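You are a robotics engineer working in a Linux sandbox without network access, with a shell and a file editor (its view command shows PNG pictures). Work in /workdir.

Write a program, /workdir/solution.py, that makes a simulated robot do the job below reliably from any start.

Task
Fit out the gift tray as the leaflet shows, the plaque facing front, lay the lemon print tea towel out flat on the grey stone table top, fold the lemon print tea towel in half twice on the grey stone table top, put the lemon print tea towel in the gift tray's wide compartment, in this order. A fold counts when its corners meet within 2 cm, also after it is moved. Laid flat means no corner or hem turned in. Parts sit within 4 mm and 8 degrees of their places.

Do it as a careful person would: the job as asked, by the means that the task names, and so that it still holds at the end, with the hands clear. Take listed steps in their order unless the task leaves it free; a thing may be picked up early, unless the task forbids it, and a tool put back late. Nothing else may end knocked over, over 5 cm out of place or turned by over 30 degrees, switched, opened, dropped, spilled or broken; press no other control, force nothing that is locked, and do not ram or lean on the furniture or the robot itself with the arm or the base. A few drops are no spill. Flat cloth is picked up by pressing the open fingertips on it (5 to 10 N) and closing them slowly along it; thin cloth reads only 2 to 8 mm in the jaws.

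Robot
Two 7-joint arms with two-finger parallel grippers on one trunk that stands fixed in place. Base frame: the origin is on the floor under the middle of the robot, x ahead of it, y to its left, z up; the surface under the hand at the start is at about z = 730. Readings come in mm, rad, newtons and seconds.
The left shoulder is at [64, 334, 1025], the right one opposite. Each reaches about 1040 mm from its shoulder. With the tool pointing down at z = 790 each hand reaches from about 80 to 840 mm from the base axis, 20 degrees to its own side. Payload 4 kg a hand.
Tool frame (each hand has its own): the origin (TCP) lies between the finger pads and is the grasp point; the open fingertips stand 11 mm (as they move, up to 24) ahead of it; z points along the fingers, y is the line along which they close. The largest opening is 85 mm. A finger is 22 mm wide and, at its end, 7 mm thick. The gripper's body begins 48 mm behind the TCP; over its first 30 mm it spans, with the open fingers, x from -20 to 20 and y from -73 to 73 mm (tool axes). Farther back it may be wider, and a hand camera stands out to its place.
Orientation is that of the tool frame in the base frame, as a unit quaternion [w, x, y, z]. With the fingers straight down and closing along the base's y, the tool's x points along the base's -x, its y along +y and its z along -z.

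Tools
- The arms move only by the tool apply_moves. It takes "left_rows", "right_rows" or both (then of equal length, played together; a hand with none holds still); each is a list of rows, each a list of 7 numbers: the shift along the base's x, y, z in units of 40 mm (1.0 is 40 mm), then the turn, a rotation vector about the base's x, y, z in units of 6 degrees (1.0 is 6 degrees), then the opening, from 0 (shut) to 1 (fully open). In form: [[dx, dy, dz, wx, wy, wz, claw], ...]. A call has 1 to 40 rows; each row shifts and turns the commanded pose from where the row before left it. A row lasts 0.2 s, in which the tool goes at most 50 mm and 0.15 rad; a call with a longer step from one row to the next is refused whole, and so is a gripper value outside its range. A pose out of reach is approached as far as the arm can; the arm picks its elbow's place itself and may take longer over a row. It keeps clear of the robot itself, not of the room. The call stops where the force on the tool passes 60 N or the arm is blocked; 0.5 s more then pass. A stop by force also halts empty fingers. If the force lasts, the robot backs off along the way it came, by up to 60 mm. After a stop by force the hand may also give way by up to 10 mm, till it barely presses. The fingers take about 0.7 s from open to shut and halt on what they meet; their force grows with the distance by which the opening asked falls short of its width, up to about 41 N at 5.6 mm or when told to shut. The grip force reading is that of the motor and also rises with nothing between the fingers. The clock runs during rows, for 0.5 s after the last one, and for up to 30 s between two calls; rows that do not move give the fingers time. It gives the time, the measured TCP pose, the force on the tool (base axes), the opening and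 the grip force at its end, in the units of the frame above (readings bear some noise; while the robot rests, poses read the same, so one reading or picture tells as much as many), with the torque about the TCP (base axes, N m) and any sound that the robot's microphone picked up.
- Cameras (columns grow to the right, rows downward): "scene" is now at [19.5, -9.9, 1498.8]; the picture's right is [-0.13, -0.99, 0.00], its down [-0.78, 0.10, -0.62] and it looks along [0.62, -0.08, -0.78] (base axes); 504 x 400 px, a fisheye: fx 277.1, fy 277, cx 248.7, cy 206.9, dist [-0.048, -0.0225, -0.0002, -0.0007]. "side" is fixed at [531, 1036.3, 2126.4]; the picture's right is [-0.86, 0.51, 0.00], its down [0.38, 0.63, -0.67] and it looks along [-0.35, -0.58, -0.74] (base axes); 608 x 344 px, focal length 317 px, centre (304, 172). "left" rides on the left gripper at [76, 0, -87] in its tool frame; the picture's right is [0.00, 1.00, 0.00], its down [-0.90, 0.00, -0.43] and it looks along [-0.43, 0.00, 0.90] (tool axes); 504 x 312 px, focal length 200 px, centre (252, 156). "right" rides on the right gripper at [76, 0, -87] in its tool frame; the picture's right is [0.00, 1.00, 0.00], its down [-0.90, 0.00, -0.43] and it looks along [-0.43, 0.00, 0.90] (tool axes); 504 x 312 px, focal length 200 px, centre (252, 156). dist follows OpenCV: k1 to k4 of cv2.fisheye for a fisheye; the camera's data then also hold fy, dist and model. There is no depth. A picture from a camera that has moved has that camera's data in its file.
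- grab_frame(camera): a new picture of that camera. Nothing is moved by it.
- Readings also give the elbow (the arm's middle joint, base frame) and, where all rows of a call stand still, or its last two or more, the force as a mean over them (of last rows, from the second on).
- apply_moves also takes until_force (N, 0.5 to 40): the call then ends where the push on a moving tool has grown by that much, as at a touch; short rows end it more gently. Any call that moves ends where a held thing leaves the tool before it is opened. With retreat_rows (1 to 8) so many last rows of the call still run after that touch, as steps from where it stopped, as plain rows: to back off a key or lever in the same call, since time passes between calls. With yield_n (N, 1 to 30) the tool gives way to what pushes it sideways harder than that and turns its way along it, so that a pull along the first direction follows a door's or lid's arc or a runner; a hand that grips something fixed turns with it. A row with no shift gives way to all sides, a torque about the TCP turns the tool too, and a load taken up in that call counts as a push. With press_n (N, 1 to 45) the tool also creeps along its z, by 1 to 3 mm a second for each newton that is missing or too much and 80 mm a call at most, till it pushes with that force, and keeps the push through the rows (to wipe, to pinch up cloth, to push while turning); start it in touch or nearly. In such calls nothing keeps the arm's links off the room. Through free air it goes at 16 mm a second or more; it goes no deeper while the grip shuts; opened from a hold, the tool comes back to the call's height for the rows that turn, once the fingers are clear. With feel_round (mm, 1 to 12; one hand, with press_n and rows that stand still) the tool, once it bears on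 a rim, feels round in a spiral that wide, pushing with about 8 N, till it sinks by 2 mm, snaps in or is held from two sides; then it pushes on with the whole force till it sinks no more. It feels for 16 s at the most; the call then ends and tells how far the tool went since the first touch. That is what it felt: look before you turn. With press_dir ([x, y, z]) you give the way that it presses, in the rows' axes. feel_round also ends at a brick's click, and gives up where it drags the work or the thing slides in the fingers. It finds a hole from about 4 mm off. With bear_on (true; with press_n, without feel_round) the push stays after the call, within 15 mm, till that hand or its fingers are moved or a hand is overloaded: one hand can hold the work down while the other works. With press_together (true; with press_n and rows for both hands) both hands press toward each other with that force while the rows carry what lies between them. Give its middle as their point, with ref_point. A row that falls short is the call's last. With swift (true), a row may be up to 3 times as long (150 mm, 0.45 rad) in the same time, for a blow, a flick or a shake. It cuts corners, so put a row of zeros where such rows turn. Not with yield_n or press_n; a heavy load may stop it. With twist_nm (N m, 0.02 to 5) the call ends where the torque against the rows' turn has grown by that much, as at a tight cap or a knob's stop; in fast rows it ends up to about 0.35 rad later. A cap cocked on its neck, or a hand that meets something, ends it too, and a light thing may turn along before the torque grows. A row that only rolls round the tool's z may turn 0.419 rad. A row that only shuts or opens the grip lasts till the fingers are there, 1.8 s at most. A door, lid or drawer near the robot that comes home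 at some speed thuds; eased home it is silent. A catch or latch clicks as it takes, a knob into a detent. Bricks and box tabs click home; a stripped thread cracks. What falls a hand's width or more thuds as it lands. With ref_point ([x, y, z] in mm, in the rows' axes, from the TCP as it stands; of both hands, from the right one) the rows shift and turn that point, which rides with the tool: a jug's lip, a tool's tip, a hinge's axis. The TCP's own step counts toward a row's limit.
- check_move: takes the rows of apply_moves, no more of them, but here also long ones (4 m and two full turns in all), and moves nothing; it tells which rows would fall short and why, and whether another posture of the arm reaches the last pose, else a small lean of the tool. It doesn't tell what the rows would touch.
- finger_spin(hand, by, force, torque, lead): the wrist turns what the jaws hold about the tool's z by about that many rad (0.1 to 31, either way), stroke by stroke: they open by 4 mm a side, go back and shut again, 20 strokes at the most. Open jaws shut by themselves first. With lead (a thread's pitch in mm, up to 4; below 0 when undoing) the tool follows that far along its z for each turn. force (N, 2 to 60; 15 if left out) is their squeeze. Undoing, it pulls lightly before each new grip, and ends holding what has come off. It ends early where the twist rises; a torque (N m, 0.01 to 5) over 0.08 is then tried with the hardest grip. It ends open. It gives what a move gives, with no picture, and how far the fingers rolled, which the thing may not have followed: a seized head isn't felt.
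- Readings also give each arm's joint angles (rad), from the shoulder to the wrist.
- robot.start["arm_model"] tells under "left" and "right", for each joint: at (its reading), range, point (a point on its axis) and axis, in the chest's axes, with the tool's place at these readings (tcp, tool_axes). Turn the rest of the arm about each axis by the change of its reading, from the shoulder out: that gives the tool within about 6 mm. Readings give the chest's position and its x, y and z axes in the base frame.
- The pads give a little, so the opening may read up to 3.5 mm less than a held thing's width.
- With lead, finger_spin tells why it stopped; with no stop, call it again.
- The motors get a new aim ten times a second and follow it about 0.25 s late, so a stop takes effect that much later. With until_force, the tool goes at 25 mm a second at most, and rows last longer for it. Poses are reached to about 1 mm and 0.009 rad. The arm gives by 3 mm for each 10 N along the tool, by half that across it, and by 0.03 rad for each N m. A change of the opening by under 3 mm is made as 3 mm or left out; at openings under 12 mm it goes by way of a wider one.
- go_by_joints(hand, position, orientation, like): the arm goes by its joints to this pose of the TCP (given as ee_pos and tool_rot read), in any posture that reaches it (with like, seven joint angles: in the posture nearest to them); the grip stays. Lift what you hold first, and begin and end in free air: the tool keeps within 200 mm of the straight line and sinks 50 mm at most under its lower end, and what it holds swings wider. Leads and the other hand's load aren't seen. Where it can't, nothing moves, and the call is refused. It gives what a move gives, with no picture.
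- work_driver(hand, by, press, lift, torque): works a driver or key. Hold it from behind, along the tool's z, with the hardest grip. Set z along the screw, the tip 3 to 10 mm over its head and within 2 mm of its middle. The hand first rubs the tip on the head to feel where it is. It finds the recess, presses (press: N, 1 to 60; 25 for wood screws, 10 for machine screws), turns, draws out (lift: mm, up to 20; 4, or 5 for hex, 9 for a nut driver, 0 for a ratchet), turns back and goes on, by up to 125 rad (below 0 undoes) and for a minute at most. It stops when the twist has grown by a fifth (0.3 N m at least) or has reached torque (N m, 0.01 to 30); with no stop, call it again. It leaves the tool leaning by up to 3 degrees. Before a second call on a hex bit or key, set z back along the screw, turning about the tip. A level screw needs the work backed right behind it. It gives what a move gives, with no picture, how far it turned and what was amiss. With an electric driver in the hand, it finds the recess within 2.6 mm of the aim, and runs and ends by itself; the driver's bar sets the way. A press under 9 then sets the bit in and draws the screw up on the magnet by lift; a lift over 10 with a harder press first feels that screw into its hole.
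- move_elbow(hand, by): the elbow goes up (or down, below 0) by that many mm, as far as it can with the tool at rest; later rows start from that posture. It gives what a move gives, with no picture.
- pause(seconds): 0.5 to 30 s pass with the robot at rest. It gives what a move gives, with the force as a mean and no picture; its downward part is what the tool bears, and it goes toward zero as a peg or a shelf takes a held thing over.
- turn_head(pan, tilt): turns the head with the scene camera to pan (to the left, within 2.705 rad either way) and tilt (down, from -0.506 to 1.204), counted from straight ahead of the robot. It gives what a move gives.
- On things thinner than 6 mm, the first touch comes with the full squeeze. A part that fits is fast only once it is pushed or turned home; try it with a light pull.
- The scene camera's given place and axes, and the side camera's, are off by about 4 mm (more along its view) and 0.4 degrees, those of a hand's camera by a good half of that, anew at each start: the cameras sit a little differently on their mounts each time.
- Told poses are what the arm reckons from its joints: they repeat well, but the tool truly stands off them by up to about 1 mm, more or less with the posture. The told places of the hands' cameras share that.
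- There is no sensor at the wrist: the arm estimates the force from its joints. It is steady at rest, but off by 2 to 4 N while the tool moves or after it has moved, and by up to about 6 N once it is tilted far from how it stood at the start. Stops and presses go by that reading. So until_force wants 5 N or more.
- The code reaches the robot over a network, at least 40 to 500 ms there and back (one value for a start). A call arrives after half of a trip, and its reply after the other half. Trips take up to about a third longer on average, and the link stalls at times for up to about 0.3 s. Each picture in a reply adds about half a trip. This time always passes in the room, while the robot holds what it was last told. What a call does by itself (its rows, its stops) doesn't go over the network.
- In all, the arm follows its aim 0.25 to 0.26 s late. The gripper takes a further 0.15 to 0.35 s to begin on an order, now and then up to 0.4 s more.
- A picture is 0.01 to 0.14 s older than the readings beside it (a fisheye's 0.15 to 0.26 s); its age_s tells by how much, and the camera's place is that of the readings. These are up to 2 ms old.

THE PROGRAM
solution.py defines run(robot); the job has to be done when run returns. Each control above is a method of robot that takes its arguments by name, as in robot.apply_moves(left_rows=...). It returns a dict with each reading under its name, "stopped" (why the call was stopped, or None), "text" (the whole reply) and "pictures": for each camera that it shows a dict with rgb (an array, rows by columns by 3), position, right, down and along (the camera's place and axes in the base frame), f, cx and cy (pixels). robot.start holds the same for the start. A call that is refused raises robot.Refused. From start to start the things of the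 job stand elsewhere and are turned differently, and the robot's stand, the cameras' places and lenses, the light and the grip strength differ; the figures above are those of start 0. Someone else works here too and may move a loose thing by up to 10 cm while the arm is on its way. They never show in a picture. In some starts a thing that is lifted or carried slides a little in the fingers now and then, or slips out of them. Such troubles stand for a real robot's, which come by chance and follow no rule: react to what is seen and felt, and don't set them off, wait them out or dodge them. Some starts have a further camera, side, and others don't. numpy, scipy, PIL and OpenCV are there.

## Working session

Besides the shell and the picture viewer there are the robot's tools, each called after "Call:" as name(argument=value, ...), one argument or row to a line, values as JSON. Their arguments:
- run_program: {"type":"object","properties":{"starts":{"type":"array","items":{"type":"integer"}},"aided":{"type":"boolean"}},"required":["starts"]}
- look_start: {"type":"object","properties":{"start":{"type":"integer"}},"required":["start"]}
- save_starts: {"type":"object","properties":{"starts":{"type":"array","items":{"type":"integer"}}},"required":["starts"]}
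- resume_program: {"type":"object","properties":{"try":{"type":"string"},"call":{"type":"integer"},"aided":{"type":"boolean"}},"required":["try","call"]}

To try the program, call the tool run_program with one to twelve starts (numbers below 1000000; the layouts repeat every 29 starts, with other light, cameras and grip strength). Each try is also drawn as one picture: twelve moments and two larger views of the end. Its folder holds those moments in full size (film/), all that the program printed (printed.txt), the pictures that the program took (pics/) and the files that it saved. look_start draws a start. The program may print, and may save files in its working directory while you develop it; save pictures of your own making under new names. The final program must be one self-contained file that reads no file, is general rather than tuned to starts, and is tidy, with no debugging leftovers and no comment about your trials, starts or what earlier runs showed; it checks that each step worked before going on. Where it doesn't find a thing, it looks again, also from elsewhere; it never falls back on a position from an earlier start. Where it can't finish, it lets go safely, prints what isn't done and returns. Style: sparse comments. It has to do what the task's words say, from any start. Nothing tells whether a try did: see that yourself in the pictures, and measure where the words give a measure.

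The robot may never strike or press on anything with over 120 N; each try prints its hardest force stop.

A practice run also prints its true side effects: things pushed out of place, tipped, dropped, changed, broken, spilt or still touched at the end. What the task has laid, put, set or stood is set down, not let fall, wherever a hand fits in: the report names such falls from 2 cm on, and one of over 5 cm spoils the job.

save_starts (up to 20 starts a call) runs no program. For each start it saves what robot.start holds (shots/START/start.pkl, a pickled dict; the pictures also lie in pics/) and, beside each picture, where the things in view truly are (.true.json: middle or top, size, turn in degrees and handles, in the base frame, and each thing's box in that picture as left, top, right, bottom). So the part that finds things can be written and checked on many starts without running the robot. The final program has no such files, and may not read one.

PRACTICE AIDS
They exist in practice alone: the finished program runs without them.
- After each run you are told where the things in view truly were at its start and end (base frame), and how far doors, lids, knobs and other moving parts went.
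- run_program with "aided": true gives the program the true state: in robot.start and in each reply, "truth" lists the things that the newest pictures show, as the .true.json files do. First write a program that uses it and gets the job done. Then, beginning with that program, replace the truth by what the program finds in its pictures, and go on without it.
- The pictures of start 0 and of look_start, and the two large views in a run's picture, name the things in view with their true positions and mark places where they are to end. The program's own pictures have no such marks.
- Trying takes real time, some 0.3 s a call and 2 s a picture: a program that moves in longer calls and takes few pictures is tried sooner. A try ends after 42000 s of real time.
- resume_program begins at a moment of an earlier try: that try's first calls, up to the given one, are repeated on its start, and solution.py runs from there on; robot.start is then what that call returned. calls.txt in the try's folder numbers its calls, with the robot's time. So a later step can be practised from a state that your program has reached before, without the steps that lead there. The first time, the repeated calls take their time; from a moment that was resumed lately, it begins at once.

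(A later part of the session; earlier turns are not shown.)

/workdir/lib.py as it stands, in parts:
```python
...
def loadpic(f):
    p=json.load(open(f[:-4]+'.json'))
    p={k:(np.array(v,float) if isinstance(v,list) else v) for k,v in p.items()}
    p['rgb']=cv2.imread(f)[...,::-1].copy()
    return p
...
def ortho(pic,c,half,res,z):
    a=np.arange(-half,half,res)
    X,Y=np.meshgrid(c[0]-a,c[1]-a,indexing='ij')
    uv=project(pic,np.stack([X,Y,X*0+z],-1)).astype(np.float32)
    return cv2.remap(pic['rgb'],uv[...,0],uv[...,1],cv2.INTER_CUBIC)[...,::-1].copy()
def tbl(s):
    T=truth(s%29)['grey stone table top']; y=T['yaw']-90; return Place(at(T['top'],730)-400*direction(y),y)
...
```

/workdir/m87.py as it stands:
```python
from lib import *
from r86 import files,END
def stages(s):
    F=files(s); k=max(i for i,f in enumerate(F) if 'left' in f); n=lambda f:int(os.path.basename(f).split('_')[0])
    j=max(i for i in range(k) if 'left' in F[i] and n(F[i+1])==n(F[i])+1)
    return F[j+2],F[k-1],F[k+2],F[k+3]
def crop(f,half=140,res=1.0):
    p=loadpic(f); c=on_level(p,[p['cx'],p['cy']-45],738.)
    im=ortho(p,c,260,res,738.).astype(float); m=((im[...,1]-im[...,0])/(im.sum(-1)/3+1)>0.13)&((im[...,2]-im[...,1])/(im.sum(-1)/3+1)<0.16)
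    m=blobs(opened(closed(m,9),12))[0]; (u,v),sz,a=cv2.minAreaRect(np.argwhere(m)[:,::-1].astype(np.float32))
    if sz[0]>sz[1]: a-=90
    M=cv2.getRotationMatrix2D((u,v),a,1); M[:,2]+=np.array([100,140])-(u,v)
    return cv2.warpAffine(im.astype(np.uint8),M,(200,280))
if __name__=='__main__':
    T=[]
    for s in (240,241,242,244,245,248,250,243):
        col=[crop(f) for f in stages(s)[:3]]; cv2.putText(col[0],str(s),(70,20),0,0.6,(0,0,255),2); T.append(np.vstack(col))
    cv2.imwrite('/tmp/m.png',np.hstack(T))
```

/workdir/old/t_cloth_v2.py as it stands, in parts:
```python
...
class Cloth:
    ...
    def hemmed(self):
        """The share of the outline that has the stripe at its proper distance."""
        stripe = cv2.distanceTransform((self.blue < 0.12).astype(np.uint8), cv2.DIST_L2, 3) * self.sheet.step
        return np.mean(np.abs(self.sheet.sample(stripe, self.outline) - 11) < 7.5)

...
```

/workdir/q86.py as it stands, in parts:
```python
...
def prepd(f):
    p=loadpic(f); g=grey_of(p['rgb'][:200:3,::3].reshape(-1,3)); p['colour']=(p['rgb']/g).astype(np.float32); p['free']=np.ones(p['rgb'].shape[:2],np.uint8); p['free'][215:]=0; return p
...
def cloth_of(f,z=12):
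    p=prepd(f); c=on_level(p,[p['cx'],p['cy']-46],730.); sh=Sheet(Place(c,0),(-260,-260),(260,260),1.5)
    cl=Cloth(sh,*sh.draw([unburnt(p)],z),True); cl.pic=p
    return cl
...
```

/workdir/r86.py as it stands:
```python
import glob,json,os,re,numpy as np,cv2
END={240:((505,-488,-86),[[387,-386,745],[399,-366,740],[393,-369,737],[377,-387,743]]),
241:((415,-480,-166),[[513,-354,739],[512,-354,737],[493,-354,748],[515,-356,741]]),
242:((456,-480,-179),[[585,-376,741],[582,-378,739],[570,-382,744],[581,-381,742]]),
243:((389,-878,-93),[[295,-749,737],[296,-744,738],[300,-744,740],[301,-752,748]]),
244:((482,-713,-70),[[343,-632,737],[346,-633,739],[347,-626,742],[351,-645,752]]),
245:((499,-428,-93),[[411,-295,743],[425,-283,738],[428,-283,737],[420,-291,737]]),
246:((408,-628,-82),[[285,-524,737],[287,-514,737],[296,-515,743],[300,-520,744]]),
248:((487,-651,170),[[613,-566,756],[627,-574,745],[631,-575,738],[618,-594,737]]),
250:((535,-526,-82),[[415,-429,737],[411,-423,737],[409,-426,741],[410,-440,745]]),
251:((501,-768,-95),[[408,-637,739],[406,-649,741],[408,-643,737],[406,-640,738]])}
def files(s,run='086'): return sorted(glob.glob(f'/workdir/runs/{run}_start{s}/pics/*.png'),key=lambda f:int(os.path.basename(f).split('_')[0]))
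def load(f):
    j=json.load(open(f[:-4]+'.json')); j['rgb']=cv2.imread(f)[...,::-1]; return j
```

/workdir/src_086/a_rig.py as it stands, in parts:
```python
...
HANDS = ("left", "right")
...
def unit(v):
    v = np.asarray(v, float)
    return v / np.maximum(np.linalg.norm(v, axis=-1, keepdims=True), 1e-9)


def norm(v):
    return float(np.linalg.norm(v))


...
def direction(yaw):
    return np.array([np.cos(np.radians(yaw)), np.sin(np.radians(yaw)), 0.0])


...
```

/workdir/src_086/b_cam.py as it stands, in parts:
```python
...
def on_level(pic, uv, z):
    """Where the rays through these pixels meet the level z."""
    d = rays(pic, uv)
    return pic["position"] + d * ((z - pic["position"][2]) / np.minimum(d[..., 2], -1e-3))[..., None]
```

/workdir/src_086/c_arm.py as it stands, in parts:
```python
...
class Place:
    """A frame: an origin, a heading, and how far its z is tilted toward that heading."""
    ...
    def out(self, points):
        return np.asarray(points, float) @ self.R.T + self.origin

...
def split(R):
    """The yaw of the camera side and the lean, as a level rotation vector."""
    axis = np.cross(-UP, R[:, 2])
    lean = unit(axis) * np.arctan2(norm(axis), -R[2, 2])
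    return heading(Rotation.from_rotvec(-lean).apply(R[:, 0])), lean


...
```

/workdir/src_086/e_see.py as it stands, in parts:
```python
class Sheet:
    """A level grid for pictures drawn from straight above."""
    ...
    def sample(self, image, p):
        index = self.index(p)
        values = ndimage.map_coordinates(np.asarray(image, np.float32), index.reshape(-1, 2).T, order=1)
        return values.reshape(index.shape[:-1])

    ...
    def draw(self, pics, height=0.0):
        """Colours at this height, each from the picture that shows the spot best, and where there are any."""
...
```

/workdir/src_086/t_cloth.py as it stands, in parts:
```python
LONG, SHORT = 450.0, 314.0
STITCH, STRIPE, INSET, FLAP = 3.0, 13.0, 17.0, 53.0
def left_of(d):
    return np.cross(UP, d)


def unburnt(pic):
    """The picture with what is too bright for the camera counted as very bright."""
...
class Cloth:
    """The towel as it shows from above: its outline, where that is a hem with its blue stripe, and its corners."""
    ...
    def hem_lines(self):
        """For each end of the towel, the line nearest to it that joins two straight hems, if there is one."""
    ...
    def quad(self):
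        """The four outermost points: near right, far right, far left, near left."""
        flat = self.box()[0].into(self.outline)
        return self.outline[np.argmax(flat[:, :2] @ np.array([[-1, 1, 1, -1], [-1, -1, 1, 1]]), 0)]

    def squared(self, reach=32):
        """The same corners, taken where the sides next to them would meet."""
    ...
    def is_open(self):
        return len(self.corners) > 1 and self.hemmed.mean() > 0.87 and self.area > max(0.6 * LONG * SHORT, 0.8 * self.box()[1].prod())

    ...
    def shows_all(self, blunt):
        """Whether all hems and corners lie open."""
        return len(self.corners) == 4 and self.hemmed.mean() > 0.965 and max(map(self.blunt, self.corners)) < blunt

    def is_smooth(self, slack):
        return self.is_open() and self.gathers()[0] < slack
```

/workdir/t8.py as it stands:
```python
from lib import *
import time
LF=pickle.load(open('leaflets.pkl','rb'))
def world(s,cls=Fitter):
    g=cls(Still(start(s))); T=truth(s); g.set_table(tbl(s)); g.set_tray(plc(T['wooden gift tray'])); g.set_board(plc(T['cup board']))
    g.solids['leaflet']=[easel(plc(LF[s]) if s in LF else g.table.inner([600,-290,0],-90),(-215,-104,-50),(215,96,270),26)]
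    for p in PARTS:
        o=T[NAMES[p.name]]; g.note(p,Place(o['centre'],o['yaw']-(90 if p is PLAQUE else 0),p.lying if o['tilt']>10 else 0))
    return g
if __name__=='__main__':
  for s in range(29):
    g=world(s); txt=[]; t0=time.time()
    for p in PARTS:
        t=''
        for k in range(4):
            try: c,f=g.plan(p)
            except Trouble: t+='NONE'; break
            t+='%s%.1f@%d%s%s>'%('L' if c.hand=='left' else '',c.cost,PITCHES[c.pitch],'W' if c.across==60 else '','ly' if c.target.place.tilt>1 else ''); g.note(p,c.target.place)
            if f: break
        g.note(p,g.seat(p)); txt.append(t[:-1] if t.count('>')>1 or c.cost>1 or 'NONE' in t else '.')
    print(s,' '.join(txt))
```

View /tmp/m.png

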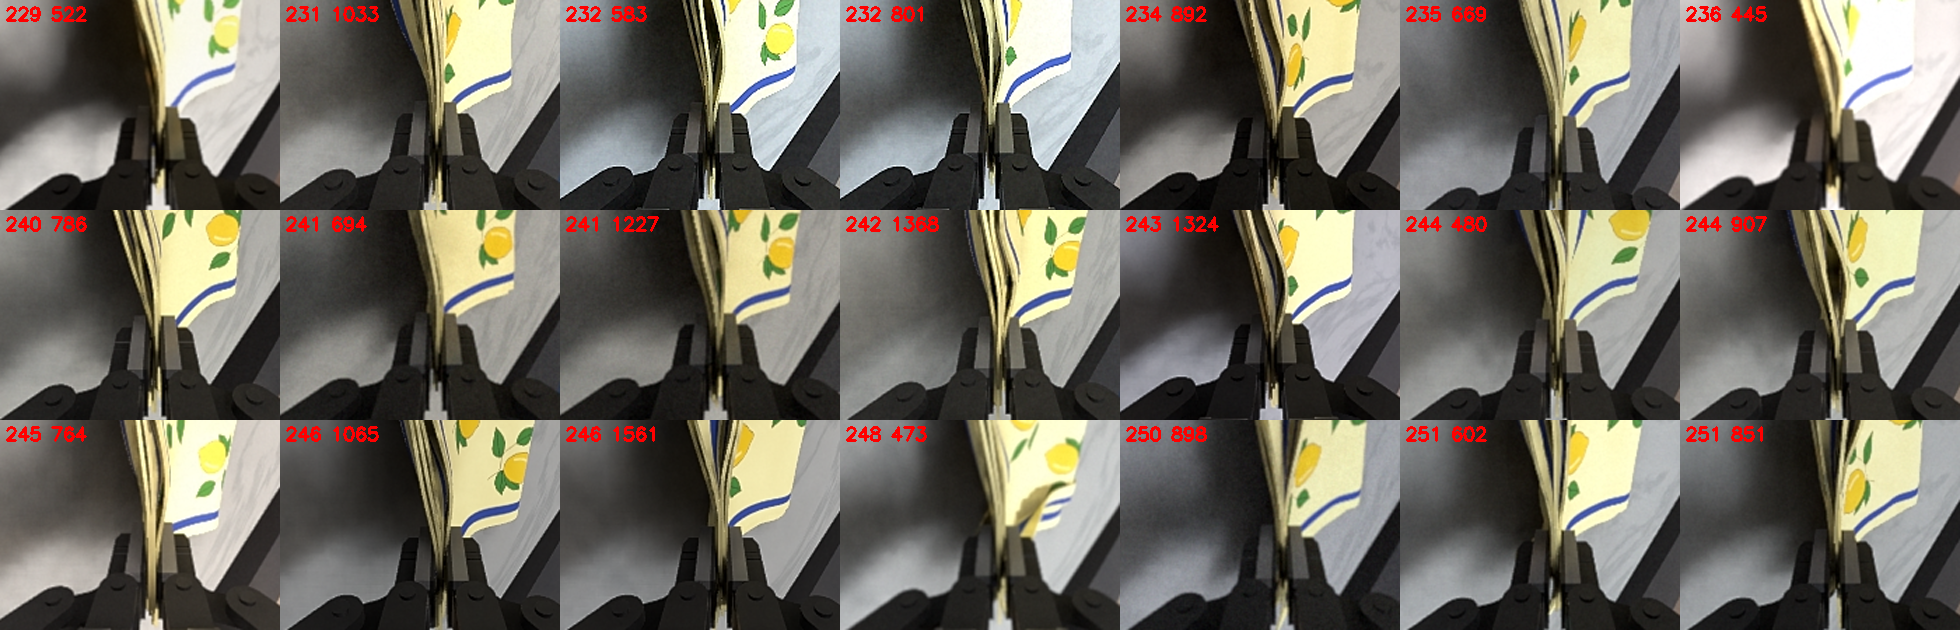

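```bash
cd /workdir && cat > w86.py <<'E'
from t8 import *
from q86 import prepd
from r86 import files
for s in map(int,sys.argv[1:]):
    tb=tbl(s%29); sheet=Sheet(tb,(-40,-240),(560,620),2.5); out=''; R=[]
    G=[f for f in files(s)[30:] if 'scene' not in f]
    for f in G:
        j=json.load(open(f[:-4]+'.json')); z=j['position'][2]-730
        if z<260: out+='.'; continue
        if z<385: out+='f'; continue
        try:
            c=Cloth(sheet,*sheet.draw([unburnt(prepd(f))],3),True); sh=c.area/LONG/SHORT
            out+='*' if c.is_smooth(16) and c.shows_all(17) else 'S' if c.is_smooth(16) else 'o' if c.is_open() else str(min(int(sh*10),9))
        except Trouble: out+='?'
        R.append((f,out[-1]))
    print(s,out); pickle.dump(R,open('/tmp/w%d.pkl'%s,'wb'))
E
time (python3 w86.py 240 241 242 243 244 248 & python3 w86.py 245 246 249 250 251; wait)
```

```text
245 .?.f.....?...365885587o7o7*7....*7fff..f2243322354o7*9.....*8fff..f0f.ff?
246 ..?...333366975o57974oo*9....*9ff5o8SoooSo...So87ooSo.....*9ff543334465888999999ooo99S8ooooSo....SS88oo7*....*fff..f??2f.ffff1033326655oo6o6o6o7SoS9o7S888oo*.....S77ooo9So....Soff..f??2f.ff2?
249 0....?...32212122254643335443333255888798....9999....9S88o6966967.....96877o6o67S67......S88876o7S67.....S67oo9o9S.....998787o8....987o9899....9976766ooo8o8....o8fff..ff2233550
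250 ..0...0....3355665435435554554335335543445554444444444133686ooo9oo....o*fff..ff0ff.ff?
251 ...?...233433322444333333476oooooo....ooff..f??2f.ffff2?35777oo8o8....o9ff..f??2f.ff2?
240 ..?....?...33546566oo66322123224444777ooo9S9....S9ooo9....o9fff..f0f.ff?
241 ...?...?...3366o7S9oo*o....*off5ooS9....oof54454oo*8....*off..f1111f.ffff2113345454457686ooooSS....SSff..f23363ooSo....Sofff..ff???f.ff???
242 .0....0...354655436o7ooooSo.....So7oooo......9S88oo7S....S78ooooSo.....SSf5335426ooSoSo.....oS8ooo9So....Soff..f2225o7o8Soo*6*7....*7ff..f112f.ff??
243 ....0...?..2..35497576867o9999877696967....9678899....998876966967....967fff4444433477866587779899769697887696797.....9677799887696967888886976....966fff..ff??2ff.ff2?
244 ...?...3444365o7o9oo*o....*offf..f??2f.ffff2?34344445335535434437oooooo.....ooff..f??2f.ff2?
248 ..?...32555475o8o7*8....*9fff..f??2f.ff2?
real	0m17.211s
user	0m31.343s
sys	0m0.612s
```

```bash
cd /workdir && cat > mm.py <<'E'
from t8 import *
T=[]
for s,a,b in eval(sys.argv[1]):
    R=pickle.load(open('/tmp/w%d.pkl'%s,'rb'))[a:b]
    for f,ch in R:
        p=loadpic(f); c=on_level(p,[p['cx'],p['cy']-46],730.); im=ortho(p,c,300,3.0,733.)[20:190]; cv2.putText(im,os.path.basename(f)[:-9]+ch,(2,12),0,0.45,(0,0,255),1); T.append(im)
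T+=[T[0]*0]*(-len(T)%9)
cv2.imwrite('/tmp/m.png',np.vstack([np.hstack(T[i:i+9]) for i in range(0,len(T),9)]))
E
python3 mm.py "[(250,2,56)]"
```

```text
(no output)
```

View /tmp/m.png

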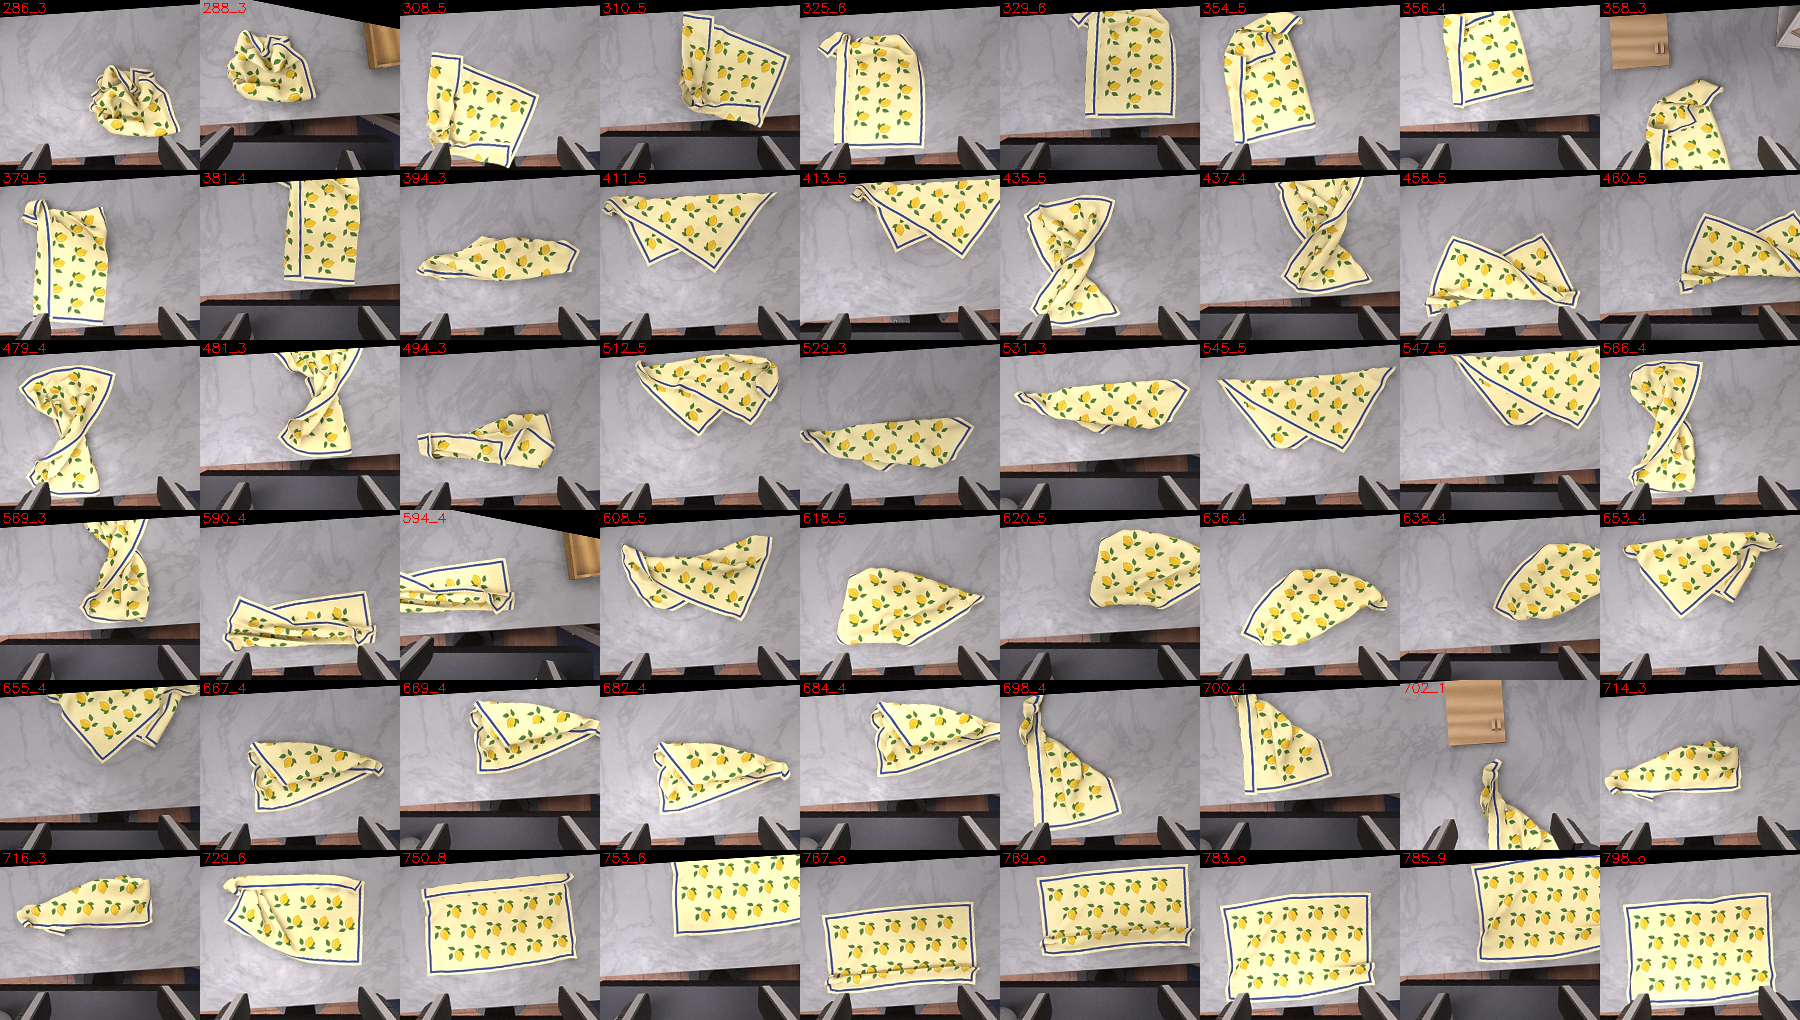

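```bash
cd /workdir && cat > s86.py <<'E'
import pickle,numpy as np
D=pickle.load(open('/tmp/D.pkl','rb'))
ORD={'086_240':[2,1,3,0],'086_241':[1,0,3,2],'086_242':[1,0,3,2],'086_243':[0,1,2,3],'086_244':[0,1,2,3],'086_245':[3,2,1,0],'086_246':[0,1,2,3],'086_248':[3,2,1,0],'086_250':[0,1,2,3],'086_251':[2,3,0,1]}
C=np.array([c[ORD.get(n,np.argsort(c[:,2],kind='stable'))] for n,f,c,_,_ in D if n not in('084_227',)]); C=C-C[:,1:2]
rng=np.random.default_rng(0); w=np.r_[np.full(10,1.6),np.ones(17)]; X0=C[rng.choice(len(C),20000,p=w/w.sum())]+rng.normal(0,1.5,(20000,4,3)); e=rng.normal(0,2,(2,20000))
gap=lambda C:np.linalg.norm(C[:,:,None]-C[:,None],axis=-1).max((1,2))
for b,o,y1 in ((0,0,0),(0,3,0),(2,0,0),(2,2,0),(2,4,0),(3.5,1,0),(3.5,3,0),(3.5,1,1.5),(5,0,0),(2,2,1.5)):
    X=X0+np.array([[b,y1,0],[0,0,0],[-o,0,0],[-b-o,y1,0]]); g=gap(X)<=20; out=X[...,:2].min(1)
    rec=np.linalg.norm(X[:,3,:2]-out,axis=1)*0.9+1+e[0]; notch=np.linalg.norm(X[...,:2]-out[:,None],axis=2).min(1)*0.8+3+e[1]/2
    print(b,o,y1,'good %.2f'%g.mean(),' '.join('T%d: acc %.2f prec %.2f'%(T,a.mean(),g[a].mean()) for T in (12,13.5,15,17) for a in [np.maximum(rec,1.35*notch)<T]))
E
python3 s86.py; grep -h "FOLD1" runs/08[45]_*/out.txt | awk '{printf "%s,%s/%s ",$4,$5,$7}'; echo; grep -h "FOLD2" runs/08[45]_*/out.txt | awk '{printf "%s/%s ",$4,$6}'
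```

```text
0 0 0 good 0.64 T12: acc 0.29 prec 0.92 T13: acc 0.41 prec 0.90 T15: acc 0.53 prec 0.88 T17: acc 0.68 prec 0.83
0 3 0 good 0.67 T12: acc 0.31 prec 0.92 T13: acc 0.45 prec 0.90 T15: acc 0.57 prec 0.88 T17: acc 0.72 prec 0.83
2 0 0 good 0.69 T12: acc 0.39 prec 0.93 T13: acc 0.52 prec 0.90 T15: acc 0.63 prec 0.87 T17: acc 0.77 prec 0.83
2 2 0 good 0.69 T12: acc 0.41 prec 0.92 T13: acc 0.54 prec 0.89 T15: acc 0.66 prec 0.86 T17: acc 0.80 prec 0.82
2 4 0 good 0.67 T12: acc 0.41 prec 0.91 T13: acc 0.54 prec 0.87 T15: acc 0.67 prec 0.83 T17: acc 0.80 prec 0.78
3.5 1 0 good 0.71 T12: acc 0.47 prec 0.92 T13: acc 0.60 prec 0.88 T15: acc 0.72 prec 0.85 T17: acc 0.84 prec 0.81
3.5 3 0 good 0.68 T12: acc 0.47 prec 0.90 T13: acc 0.61 prec 0.85 T15: acc 0.73 prec 0.81 T17: acc 0.84 prec 0.77
3.5 1 1.5 good 0.73 T12: acc 0.46 prec 0.92 T13: acc 0.59 prec 0.89 T15: acc 0.71 prec 0.87 T17: acc 0.83 prec 0.83
5 0 0 good 0.72 T12: acc 0.52 prec 0.91 T13: acc 0.65 prec 0.87 T15: acc 0.76 prec 0.84 T17: acc 0.86 prec 0.81
2 2 1.5 good 0.71 T12: acc 0.40 prec 0.92 T13: acc 0.53 prec 0.90 T15: acc 0.66 prec 0.87 T17: acc 0.79 prec 0.83
[0,3],[0,-1]/[6,8] [3,0],[11,-1]/[11,14] [-1,4],[0,-3]/[10,12] [-3,0],[-1,-3]/[6,7] [3,8],[1,1]/[8,15] [0,3],[0,-1]/[6,6] [-4,4],[1,-3]/[10,18] [35,99],[14,0]/[27,42] [1,8],[0,1]/[4,8] [1,11],[-3,-1]/[12,18] [1,3],[-1,1]/[4,8] [0,3],[0,1]/[3,7] [43,99],[39,6]/[43,55] [0,10],[0,-1]/[10,12] [0,0],[-1,-3]/[5,13] [-1,0],[6,0]/[6,12] [-1,0],[4,0]/[4,11] 33,24/[39,56] 5,3/[4,4] 6,4/[4,28] 5,7/[4,28] 8,6/[10,28] 5,4/[6,8] 8,5/[7,8] 7,4/[5,6] 8,3/[5,7] 5,4/[4,6] 4,5/[3,5] 5,3/[3,4] 5,3/[3,5] 3,3/[2,5] 5,2/[8,10] 5,1/[5,7] 4,3/[7,10] 5,4/[9,20] 9,7/[12,21] 6,5/[5,6] 29,9/[8,28] 5,5/[4,6] 26,10/[8,31] 6,4/[7,10] 6,5/[7,10] 7,1/[8,9] 5,3/[5,6] 3,3/[8,13] 4,4/[7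,13] 4,3/[5,7] 3,4/[9,14] 7,14/[15,20] 4,13/[16,20] 8,2/[7,9] 
[8,14]/13 [8,14]/12 [3,7]/10 [3,4]/10 [6,8]/7 [6,6]/6 [17,4]/16 [15,4]/15 [4,31]/45 [18,1]/15 [31,-1]/32 [10,7]/13 [11,8]/12 [8,11]/25 [8,15]/25 [31,1]/32 [27,10]/20 [8,8]/13 [8,8]/13 [17,0]/27 6/7 7/8 35/40 7/10 8/7 8/7 12/13 13/14 9/14 8/15 27/33 13/13 15/13 11/25 11/19 11/10 11/11 12/11 12/12 15/14 16/14 4/18 4/18 11/18 11/18 
```

```bash
cd /workdir && cat > z86.py <<'E'
from q86 import *
def bend(f,q,z=12):
    self=cl=cloth_of(f,z); sq=cl.squared(); k=np.linalg.norm(cl.quad()-q,axis=1).argmin()
    corner, after, _, before = np.roll(sq, -k, 0)
    ways, grid = unit([before - corner, after - corner]), np.indices((60, 60)).reshape(2, -1).T - 10.0
    legs = np.array([[a + t * b for t in (-0.3, -0.15, 0, 0.15, 0.3)] for a, b in (ways, ways[::-1])])
    points = corner + (grid @ ways)[:, None, None, None] + np.arange(0, 28, 3)[:, None] * legs[:, :, None]
    match = self.sheet.sample(self.stripe, points).mean(3).max(2).min(1)
    bends = grid[match > min(0.8, match.max() - 0.05)]; r=bends[bends.sum(1) > bends.sum(1).max() - 2].mean(0)
    return corner+r@ways,cl.pic,r-STRIPE,ways
for n,f,c,f1,q in pickle.load(open('/tmp/D.pkl','rb'))[:10]:
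    a,pa,ra,w=bend(f,q); b,pb,rb,_=bend(f1,q); base=(pa['position']-pb['position'])*[1,1,0]; H=pa['position'][2]-742
    z=6+(b-a)@base/(base@base)*H
    sh=Sheet(Place(a-2*w.sum(0),0),(-11,-11),(12,12),1); zs=np.arange(0,45); S=[]
    for h in zs:
        u,v=(sh.draw([p],h)[0][...,0] for p in (pa,pb)); S.append(np.corrcoef(u.ravel(),v.ravel())[0,1])
    print(n,'true z',c[:,2].max()-6,'bend z %.1f'%z,'corr z',zs[np.argmax(S)]-6,'%.2f'%max(S),'base %.0f'%norm(base),'rot %.0f'%np.degrees(np.arccos(min(1,pa['right']@pb['right']))),ra.round(),rb.round())
E
python3 z86.py
```

```text
086_240 true z 8.999999999999998 bend z 7.3 corr z 7 0.96 base 121 rot 0 [ 8. 16.] [ 6. 16.]
086_241 true z 12.0 bend z 13.6 corr z 11 0.97 base 125 rot 15 [ 1. 18.] [-0. 18.]
086_242 true z 8.0 bend z 4.6 corr z 6 0.99 base 124 rot 15 [ 6. 13.] [ 5. 11.]
086_243 true z 12.0 bend z 13.5 corr z 10 0.99 base 124 rot 15 [4. 8.] [2. 8.]
086_244 true z 15.999999999999996 bend z 6.0 corr z 6 0.97 base 124 rot 15 [ 1. 19.] [ 0. 17.]
086_245 true z 7.0 bend z 12.0 corr z 10 0.97 base 122 rot 0 [ 3. 12.] [ 1. 12.]
086_246 true z 8.0 bend z 15.9 corr z 8 0.98 base 67 rot 0 [15. 10.] [13.  8.]
086_248 true z 20.0 bend z 14.1 corr z 13 0.82 base 124 rot 15 [-6. 14.] [-6. 14.]
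086_250 true z 9.0 bend z 10.3 corr z 8 0.98 base 123 rot 0 [ 4. 16.] [ 2. 15.]
086_251 true z 5.0 bend z 7.7 corr z 3 0.98 base 124 rot 15 [ 3. 12.] [ 1. 11.]
```

```bash
cd /workdir && cat > l86.py <<'E'
from t8 import *
from q86 import prepd
from r86 import files
def cands(self):
    n, run = len(self.outline), np.arange(5, 40); out=[]
    for j, i in {tuple(int(np.argmax(self.outline @ direction(yaw + off))) for off in (50, -50)) for yaw in range(0, 360, 15)}:
        left, right = self.outline[[j, i]]
        if i==j: continue
        forward = left_of(unit(right - left)); arc=(i+np.arange((j-i)%n+1))%n; d=(self.outline-left)@forward
        out.append(dict(ends=np.array([left,right]),len=norm(left-right),ahead=d.max(),behind=self.hemmed[(j + run) % n].mean() + self.hemmed[i - run].mean(),
            corners=sum(norm(c.tip - tip) < 25 for c in self.corners for tip in (left, right)),notch=-d[arc].min(),hem=self.hemmed[arc].mean(),arc=len(arc)*STITCH))
    return out
if __name__=='__main__':
  R=[]
  for d in sorted(glob.glob('runs/08[0245]_*'))[int(sys.argv[1])::2]:
    Lg=pickle.load(open(d+'/log.pkl','rb')); s=int(d.split('start')[1]); F=iter([f for f in files(s,d[5:8]) if '/000_' not in f]); tb=tbl(s%29); sheet=Sheet(tb,(-40,-300),(600,640),2.0)
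    views=[]; cur=None; tw=None
    for name,a,r,_ in Lg:
        if name=='grab_frame':
            f=next(F,None); t=[o for o in r.get('truth') or [] if 'own_corners' in o and 'towel' in o['name']]
            if f and t and a['camera']=='right' and r['right_ee_pos'][2]>1010:
                if cur is None: cur=dict(F=[],pin={},tw=t[0],t=r['time']); views.append(cur)
                cur['F'].append(f)
        elif name=='apply_moves' and views:
            if a.get('press_n')==8:
                for h in HANDS:
                    if a.get(h+'_rows'): views[-1]['pin'][h]=np.array(r[h+'_ee_pos'])
            if 'press_n' in a: cur=None
    for k,v in enumerate(views[:-1]):
        if len(v['pin'])==2 and v['tw']['lies_open']<0.72:
            try: c=Cloth(sheet,*sheet.draw([unburnt(prepd(f)) for f in v['F'][-2:]],3),True)
            except Trouble: continue
            P=np.array(list(v['pin'].values()))[:,:2]; dist=lambda e:min(np.linalg.norm(np.array(e)[::q,:2]-P,axis=1).max() for q in (1,-1))
            C=cands(c); b=min(C,key=lambda x:dist(x['ends'])); H=min([dist(l.ends) for l in c.hem_lines()],default=99)
            T=np.array(v['tw']['own_corners'])[:,:2]; dd=np.linalg.norm(T[:,None]-P,axis=2)
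            R.append(dict(b,run=d,k=k,F=v['F'],miss=dist(b['ends']),hemline=H,now=v['tw']['lies_open'],later=[w['tw']['lies_open'] for w in views[k+1:k+12]],near=dd.min(0),which=dd.argmin(0),C=C,T=T))
  pickle.dump(R,open('/tmp/l%s.pkl'%sys.argv[1],'wb')); print(len(R))
E
time (python3 l86.py 0 & python3 l86.py 1; wait); cat > a86.py <<'E'
import pickle,numpy as np
A=sum((pickle.load(open('/tmp/l%d.pkl'%k,'rb')) for k in (0,1)),[])
H=[r for r in A if r['hemline']<20]; R=[r for r in A if r['hemline']>=20 and r['miss']<80]
def show(n,S): print('%-34s n=%3d now %.2f next %.2f  P(>.72) in 1: %.2f 2: %.2f 3: %.2f'%(n,len(S),np.mean([r['now'] for r in S]),np.mean([r['later'][0] for r in S]),*[np.mean([max(r['later'][:k])>.72 for r in S]) for k in (1,2,3)])) if S else None
if __name__=='__main__':
  show('hem lines',H); show('tip lines',R); show('first',[r for r in R if r['k']==0]); R=[r for r in R if r['k']>0]
  for key,edges in dict(notch=(-1,12,25,40,60,300),hem=(-1,.3,.6,.85,1),corners=(-1,0,1,2),len=(0,200,270,324,400,460,600),behind=(-1,.6,1.2,1.7,2),ahead=(-1,8,20,40,200)).items():
    for a,b in zip(edges,edges[1:]): show('%s %s..%s'%(key,a,b),[r for r in R if a<r[key]<=b])
  for a,b in ((-1,25),(25,45),(45,300)): show('2 corners, notch %d..%d'%(a,b),[r for r in R if r['corners']==2 and a<r['notch']<=b])
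  N=[r for r in R if max(r['near'])<85]; show('adjacent',[r for r in N if (r['which'][0]-r['which'][1])%2]); show('diagonal',[r for r in N if abs(r['which'][0]-r['which'][1])==2])
E
python3 a86.py
```

```text
Traceback (most recent call last):
  File "/workdir/l86.py", line 21, in <module>
    if f and t and a['camera']=='right' and r['right_ee_pos'][2]>1010:
                                            ~^^^^^^^^^^^^^^^^
KeyError: 'right_ee_pos'
Traceback (most recent call last):
  File "/workdir/l86.py", line 21, in <module>
    if f and t and a['camera']=='right' and r['right_ee_pos'][2]>1010:
                                            ~^^^^^^^^^^^^^^^^
KeyError: 'right_ee_pos'

real	0m0.716s
user	0m1.190s
sys	0m0.124s
Traceback (most recent call last):
  File "/workdir/a86.py", line 2, in <module>
    A=sum((pickle.load(open('/tmp/l%d.pkl'%k,'rb')) for k in (0,1)),[])
  File "/workdir/a86.py", line 2, in <genexpr>
    A=sum((pickle.load(open('/tmp/l%d.pkl'%k,'rb')) for k in (0,1)),[])
                       ~~~~^^^^^^^^^^^^^^^^^^^^^^^
FileNotFoundError: [Errno 2] No such file or directory: '/tmp/l0.pkl'
```

```bash
cd /workdir && sed -i "s/r\['right_ee_pos'\]\[2\]>1010/json.load(open(f[:-4]+'.json'))['position'][2]>1115/" l86.py && time (python3 l86.py 0 & python3 l86.py 1; wait); python3 a86.py
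```

```text
Traceback (most recent call last):
  File "/workdir/l86.py", line 22, in <module>
    if cur is None: cur=dict(F=[],pin={},tw=t[0],t=r['time']); views.append(cur)
                                                   ~^^^^^^^^
KeyError: 'time'
Traceback (most recent call last):
  File "/workdir/l86.py", line 22, in <module>
    if cur is None: cur=dict(F=[],pin={},tw=t[0],t=r['time']); views.append(cur)
                                                   ~^^^^^^^^
KeyError: 'time'

real	0m0.662s
user	0m1.109s
sys	0m0.096s
Traceback (most recent call last):
  File "/workdir/a86.py", line 2, in <module>
    A=sum((pickle.load(open('/tmp/l%d.pkl'%k,'rb')) for k in (0,1)),[])
  File "/workdir/a86.py", line 2, in <genexpr>
    A=sum((pickle.load(open('/tmp/l%d.pkl'%k,'rb')) for k in (0,1)),[])
                       ~~~~^^^^^^^^^^^^^^^^^^^^^^^
FileNotFoundError: [Errno 2] No such file or directory: '/tmp/l0.pkl'
```

```bash
cd /workdir && sed -i "s/,t=r\['time'\])/)/" l86.py && time (python3 l86.py 0 & python3 l86.py 1; wait); python3 a86.py
```

```text
118
156
hem lines                          n= 46 now 0.54 next 0.64  P(>.72) in 1: 0.46 2: 0.54 3: 0.59
tip lines                          n=212 now 0.42 next 0.53  P(>.72) in 1: 0.12 2: 0.30 3: 0.39
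first                              n= 16 now 0.31 next 0.51  P(>.72) in 1: 0.00 2: 0.38 3: 0.38
notch -1..12                       n=140 now 0.42 next 0.53  P(>.72) in 1: 0.16 2: 0.34 3: 0.44
notch 12..25                       n= 23 now 0.45 next 0.57  P(>.72) in 1: 0.17 2: 0.26 3: 0.43
notch 25..40                       n= 20 now 0.42 next 0.46  P(>.72) in 1: 0.00 2: 0.15 3: 0.15
notch 40..60                       n=  9 now 0.48 next 0.47  P(>.72) in 1: 0.00 2: 0.00 3: 0.22
notch 60..300                      n=  4 now 0.50 next 0.52  P(>.72) in 1: 0.00 2: 0.00 3: 0.00
hem -1..0.3                        n= 78 now 0.38 next 0.48  P(>.72) in 1: 0.01 2: 0.18 3: 0.31
hem 0.3..0.6                       n= 20 now 0.42 next 0.48  P(>.72) in 1: 0.05 2: 0.30 3: 0.40
hem 0.6..0.85                      n= 24 now 0.42 next 0.56  P(>.72) in 1: 0.17 2: 0.38 3: 0.50
hem 0.85..1                        n= 74 now 0.48 next 0.57  P(>.72) in 1: 0.27 2: 0.38 3: 0.45
corners -1..0                      n= 99 now 0.39 next 0.49  P(>.72) in 1: 0.03 2: 0.23 3: 0.34
corners 0..1                       n= 80 now 0.45 next 0.56  P(>.72) in 1: 0.23 2: 0.35 3: 0.44
corners 1..2                       n= 17 now 0.55 next 0.58  P(>.72) in 1: 0.29 2: 0.35 3: 0.47
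len 0..200                         n=  3 now 0.26 next 0.33  P(>.72) in 1: 0.00 2: 0.00 3: 0.33
len 200..270                       n= 46 now 0.36 next 0.46  P(>.72) in 1: 0.09 2: 0.17 3: 0.28
len 270..324                       n= 53 now 0.44 next 0.53  P(>.72) in 1: 0.13 2: 0.34 3: 0.49
len 324..400                       n= 74 now 0.45 next 0.55  P(>.72) in 1: 0.14 2: 0.35 3: 0.43
len 400..460                       n= 19 now 0.48 next 0.61  P(>.72) in 1: 0.26 2: 0.26 3: 0.26
len 460..600                       n=  1 now 0.60 next 0.60  P(>.72) in 1: 0.00 2: 0.00 3: 0.00
behind -1..0.6                     n= 13 now 0.41 next 0.55  P(>.72) in 1: 0.15 2: 0.38 3: 0.54
behind 0.6..1.2                    n= 84 now 0.40 next 0.52  P(>.72) in 1: 0.11 2: 0.31 3: 0.43
behind 1.2..1.7                    n= 61 now 0.43 next 0.52  P(>.72) in 1: 0.15 2: 0.25 3: 0.30
behind 1.7..2                      n= 38 now 0.49 next 0.54  P(>.72) in 1: 0.16 2: 0.29 3: 0.42
ahead -1..8                        n= 29 now 0.46 next 0.49  P(>.72) in 1: 0.10 2: 0.24 3: 0.34
ahead 8..20                        n= 68 now 0.44 next 0.56  P(>.72) in 1: 0.18 2: 0.35 3: 0.47
ahead 20..40                       n= 62 now 0.40 next 0.50  P(>.72) in 1: 0.10 2: 0.27 3: 0.34
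ahead 40..200                      n= 37 now 0.43 next 0.53  P(>.72) in 1: 0.14 2: 0.24 3: 0.38
2 corners, notch -1..25            n=  8 now 0.57 next 0.69  P(>.72) in 1: 0.62 2: 0.62 3: 0.62
2 corners, notch 25..45            n=  7 now 0.54 next 0.50  P(>.72) in 1: 0.00 2: 0.14 3: 0.29
2 corners, notch 45..300           n=  2 now 0.49 next 0.45  P(>.72) in 1: 0.00 2: 0.00 3: 0.50
adjacent                           n=106 now 0.45 next 0.59  P(>.72) in 1: 0.22 2: 0.45 3: 0.52
diagonal                           n= 53 now 0.41 next 0.48  P(>.72) in 1: 0.04 2: 0.11 3: 0.30
real	0m18.111s
user	0m27.648s
sys	0m1.967s
```

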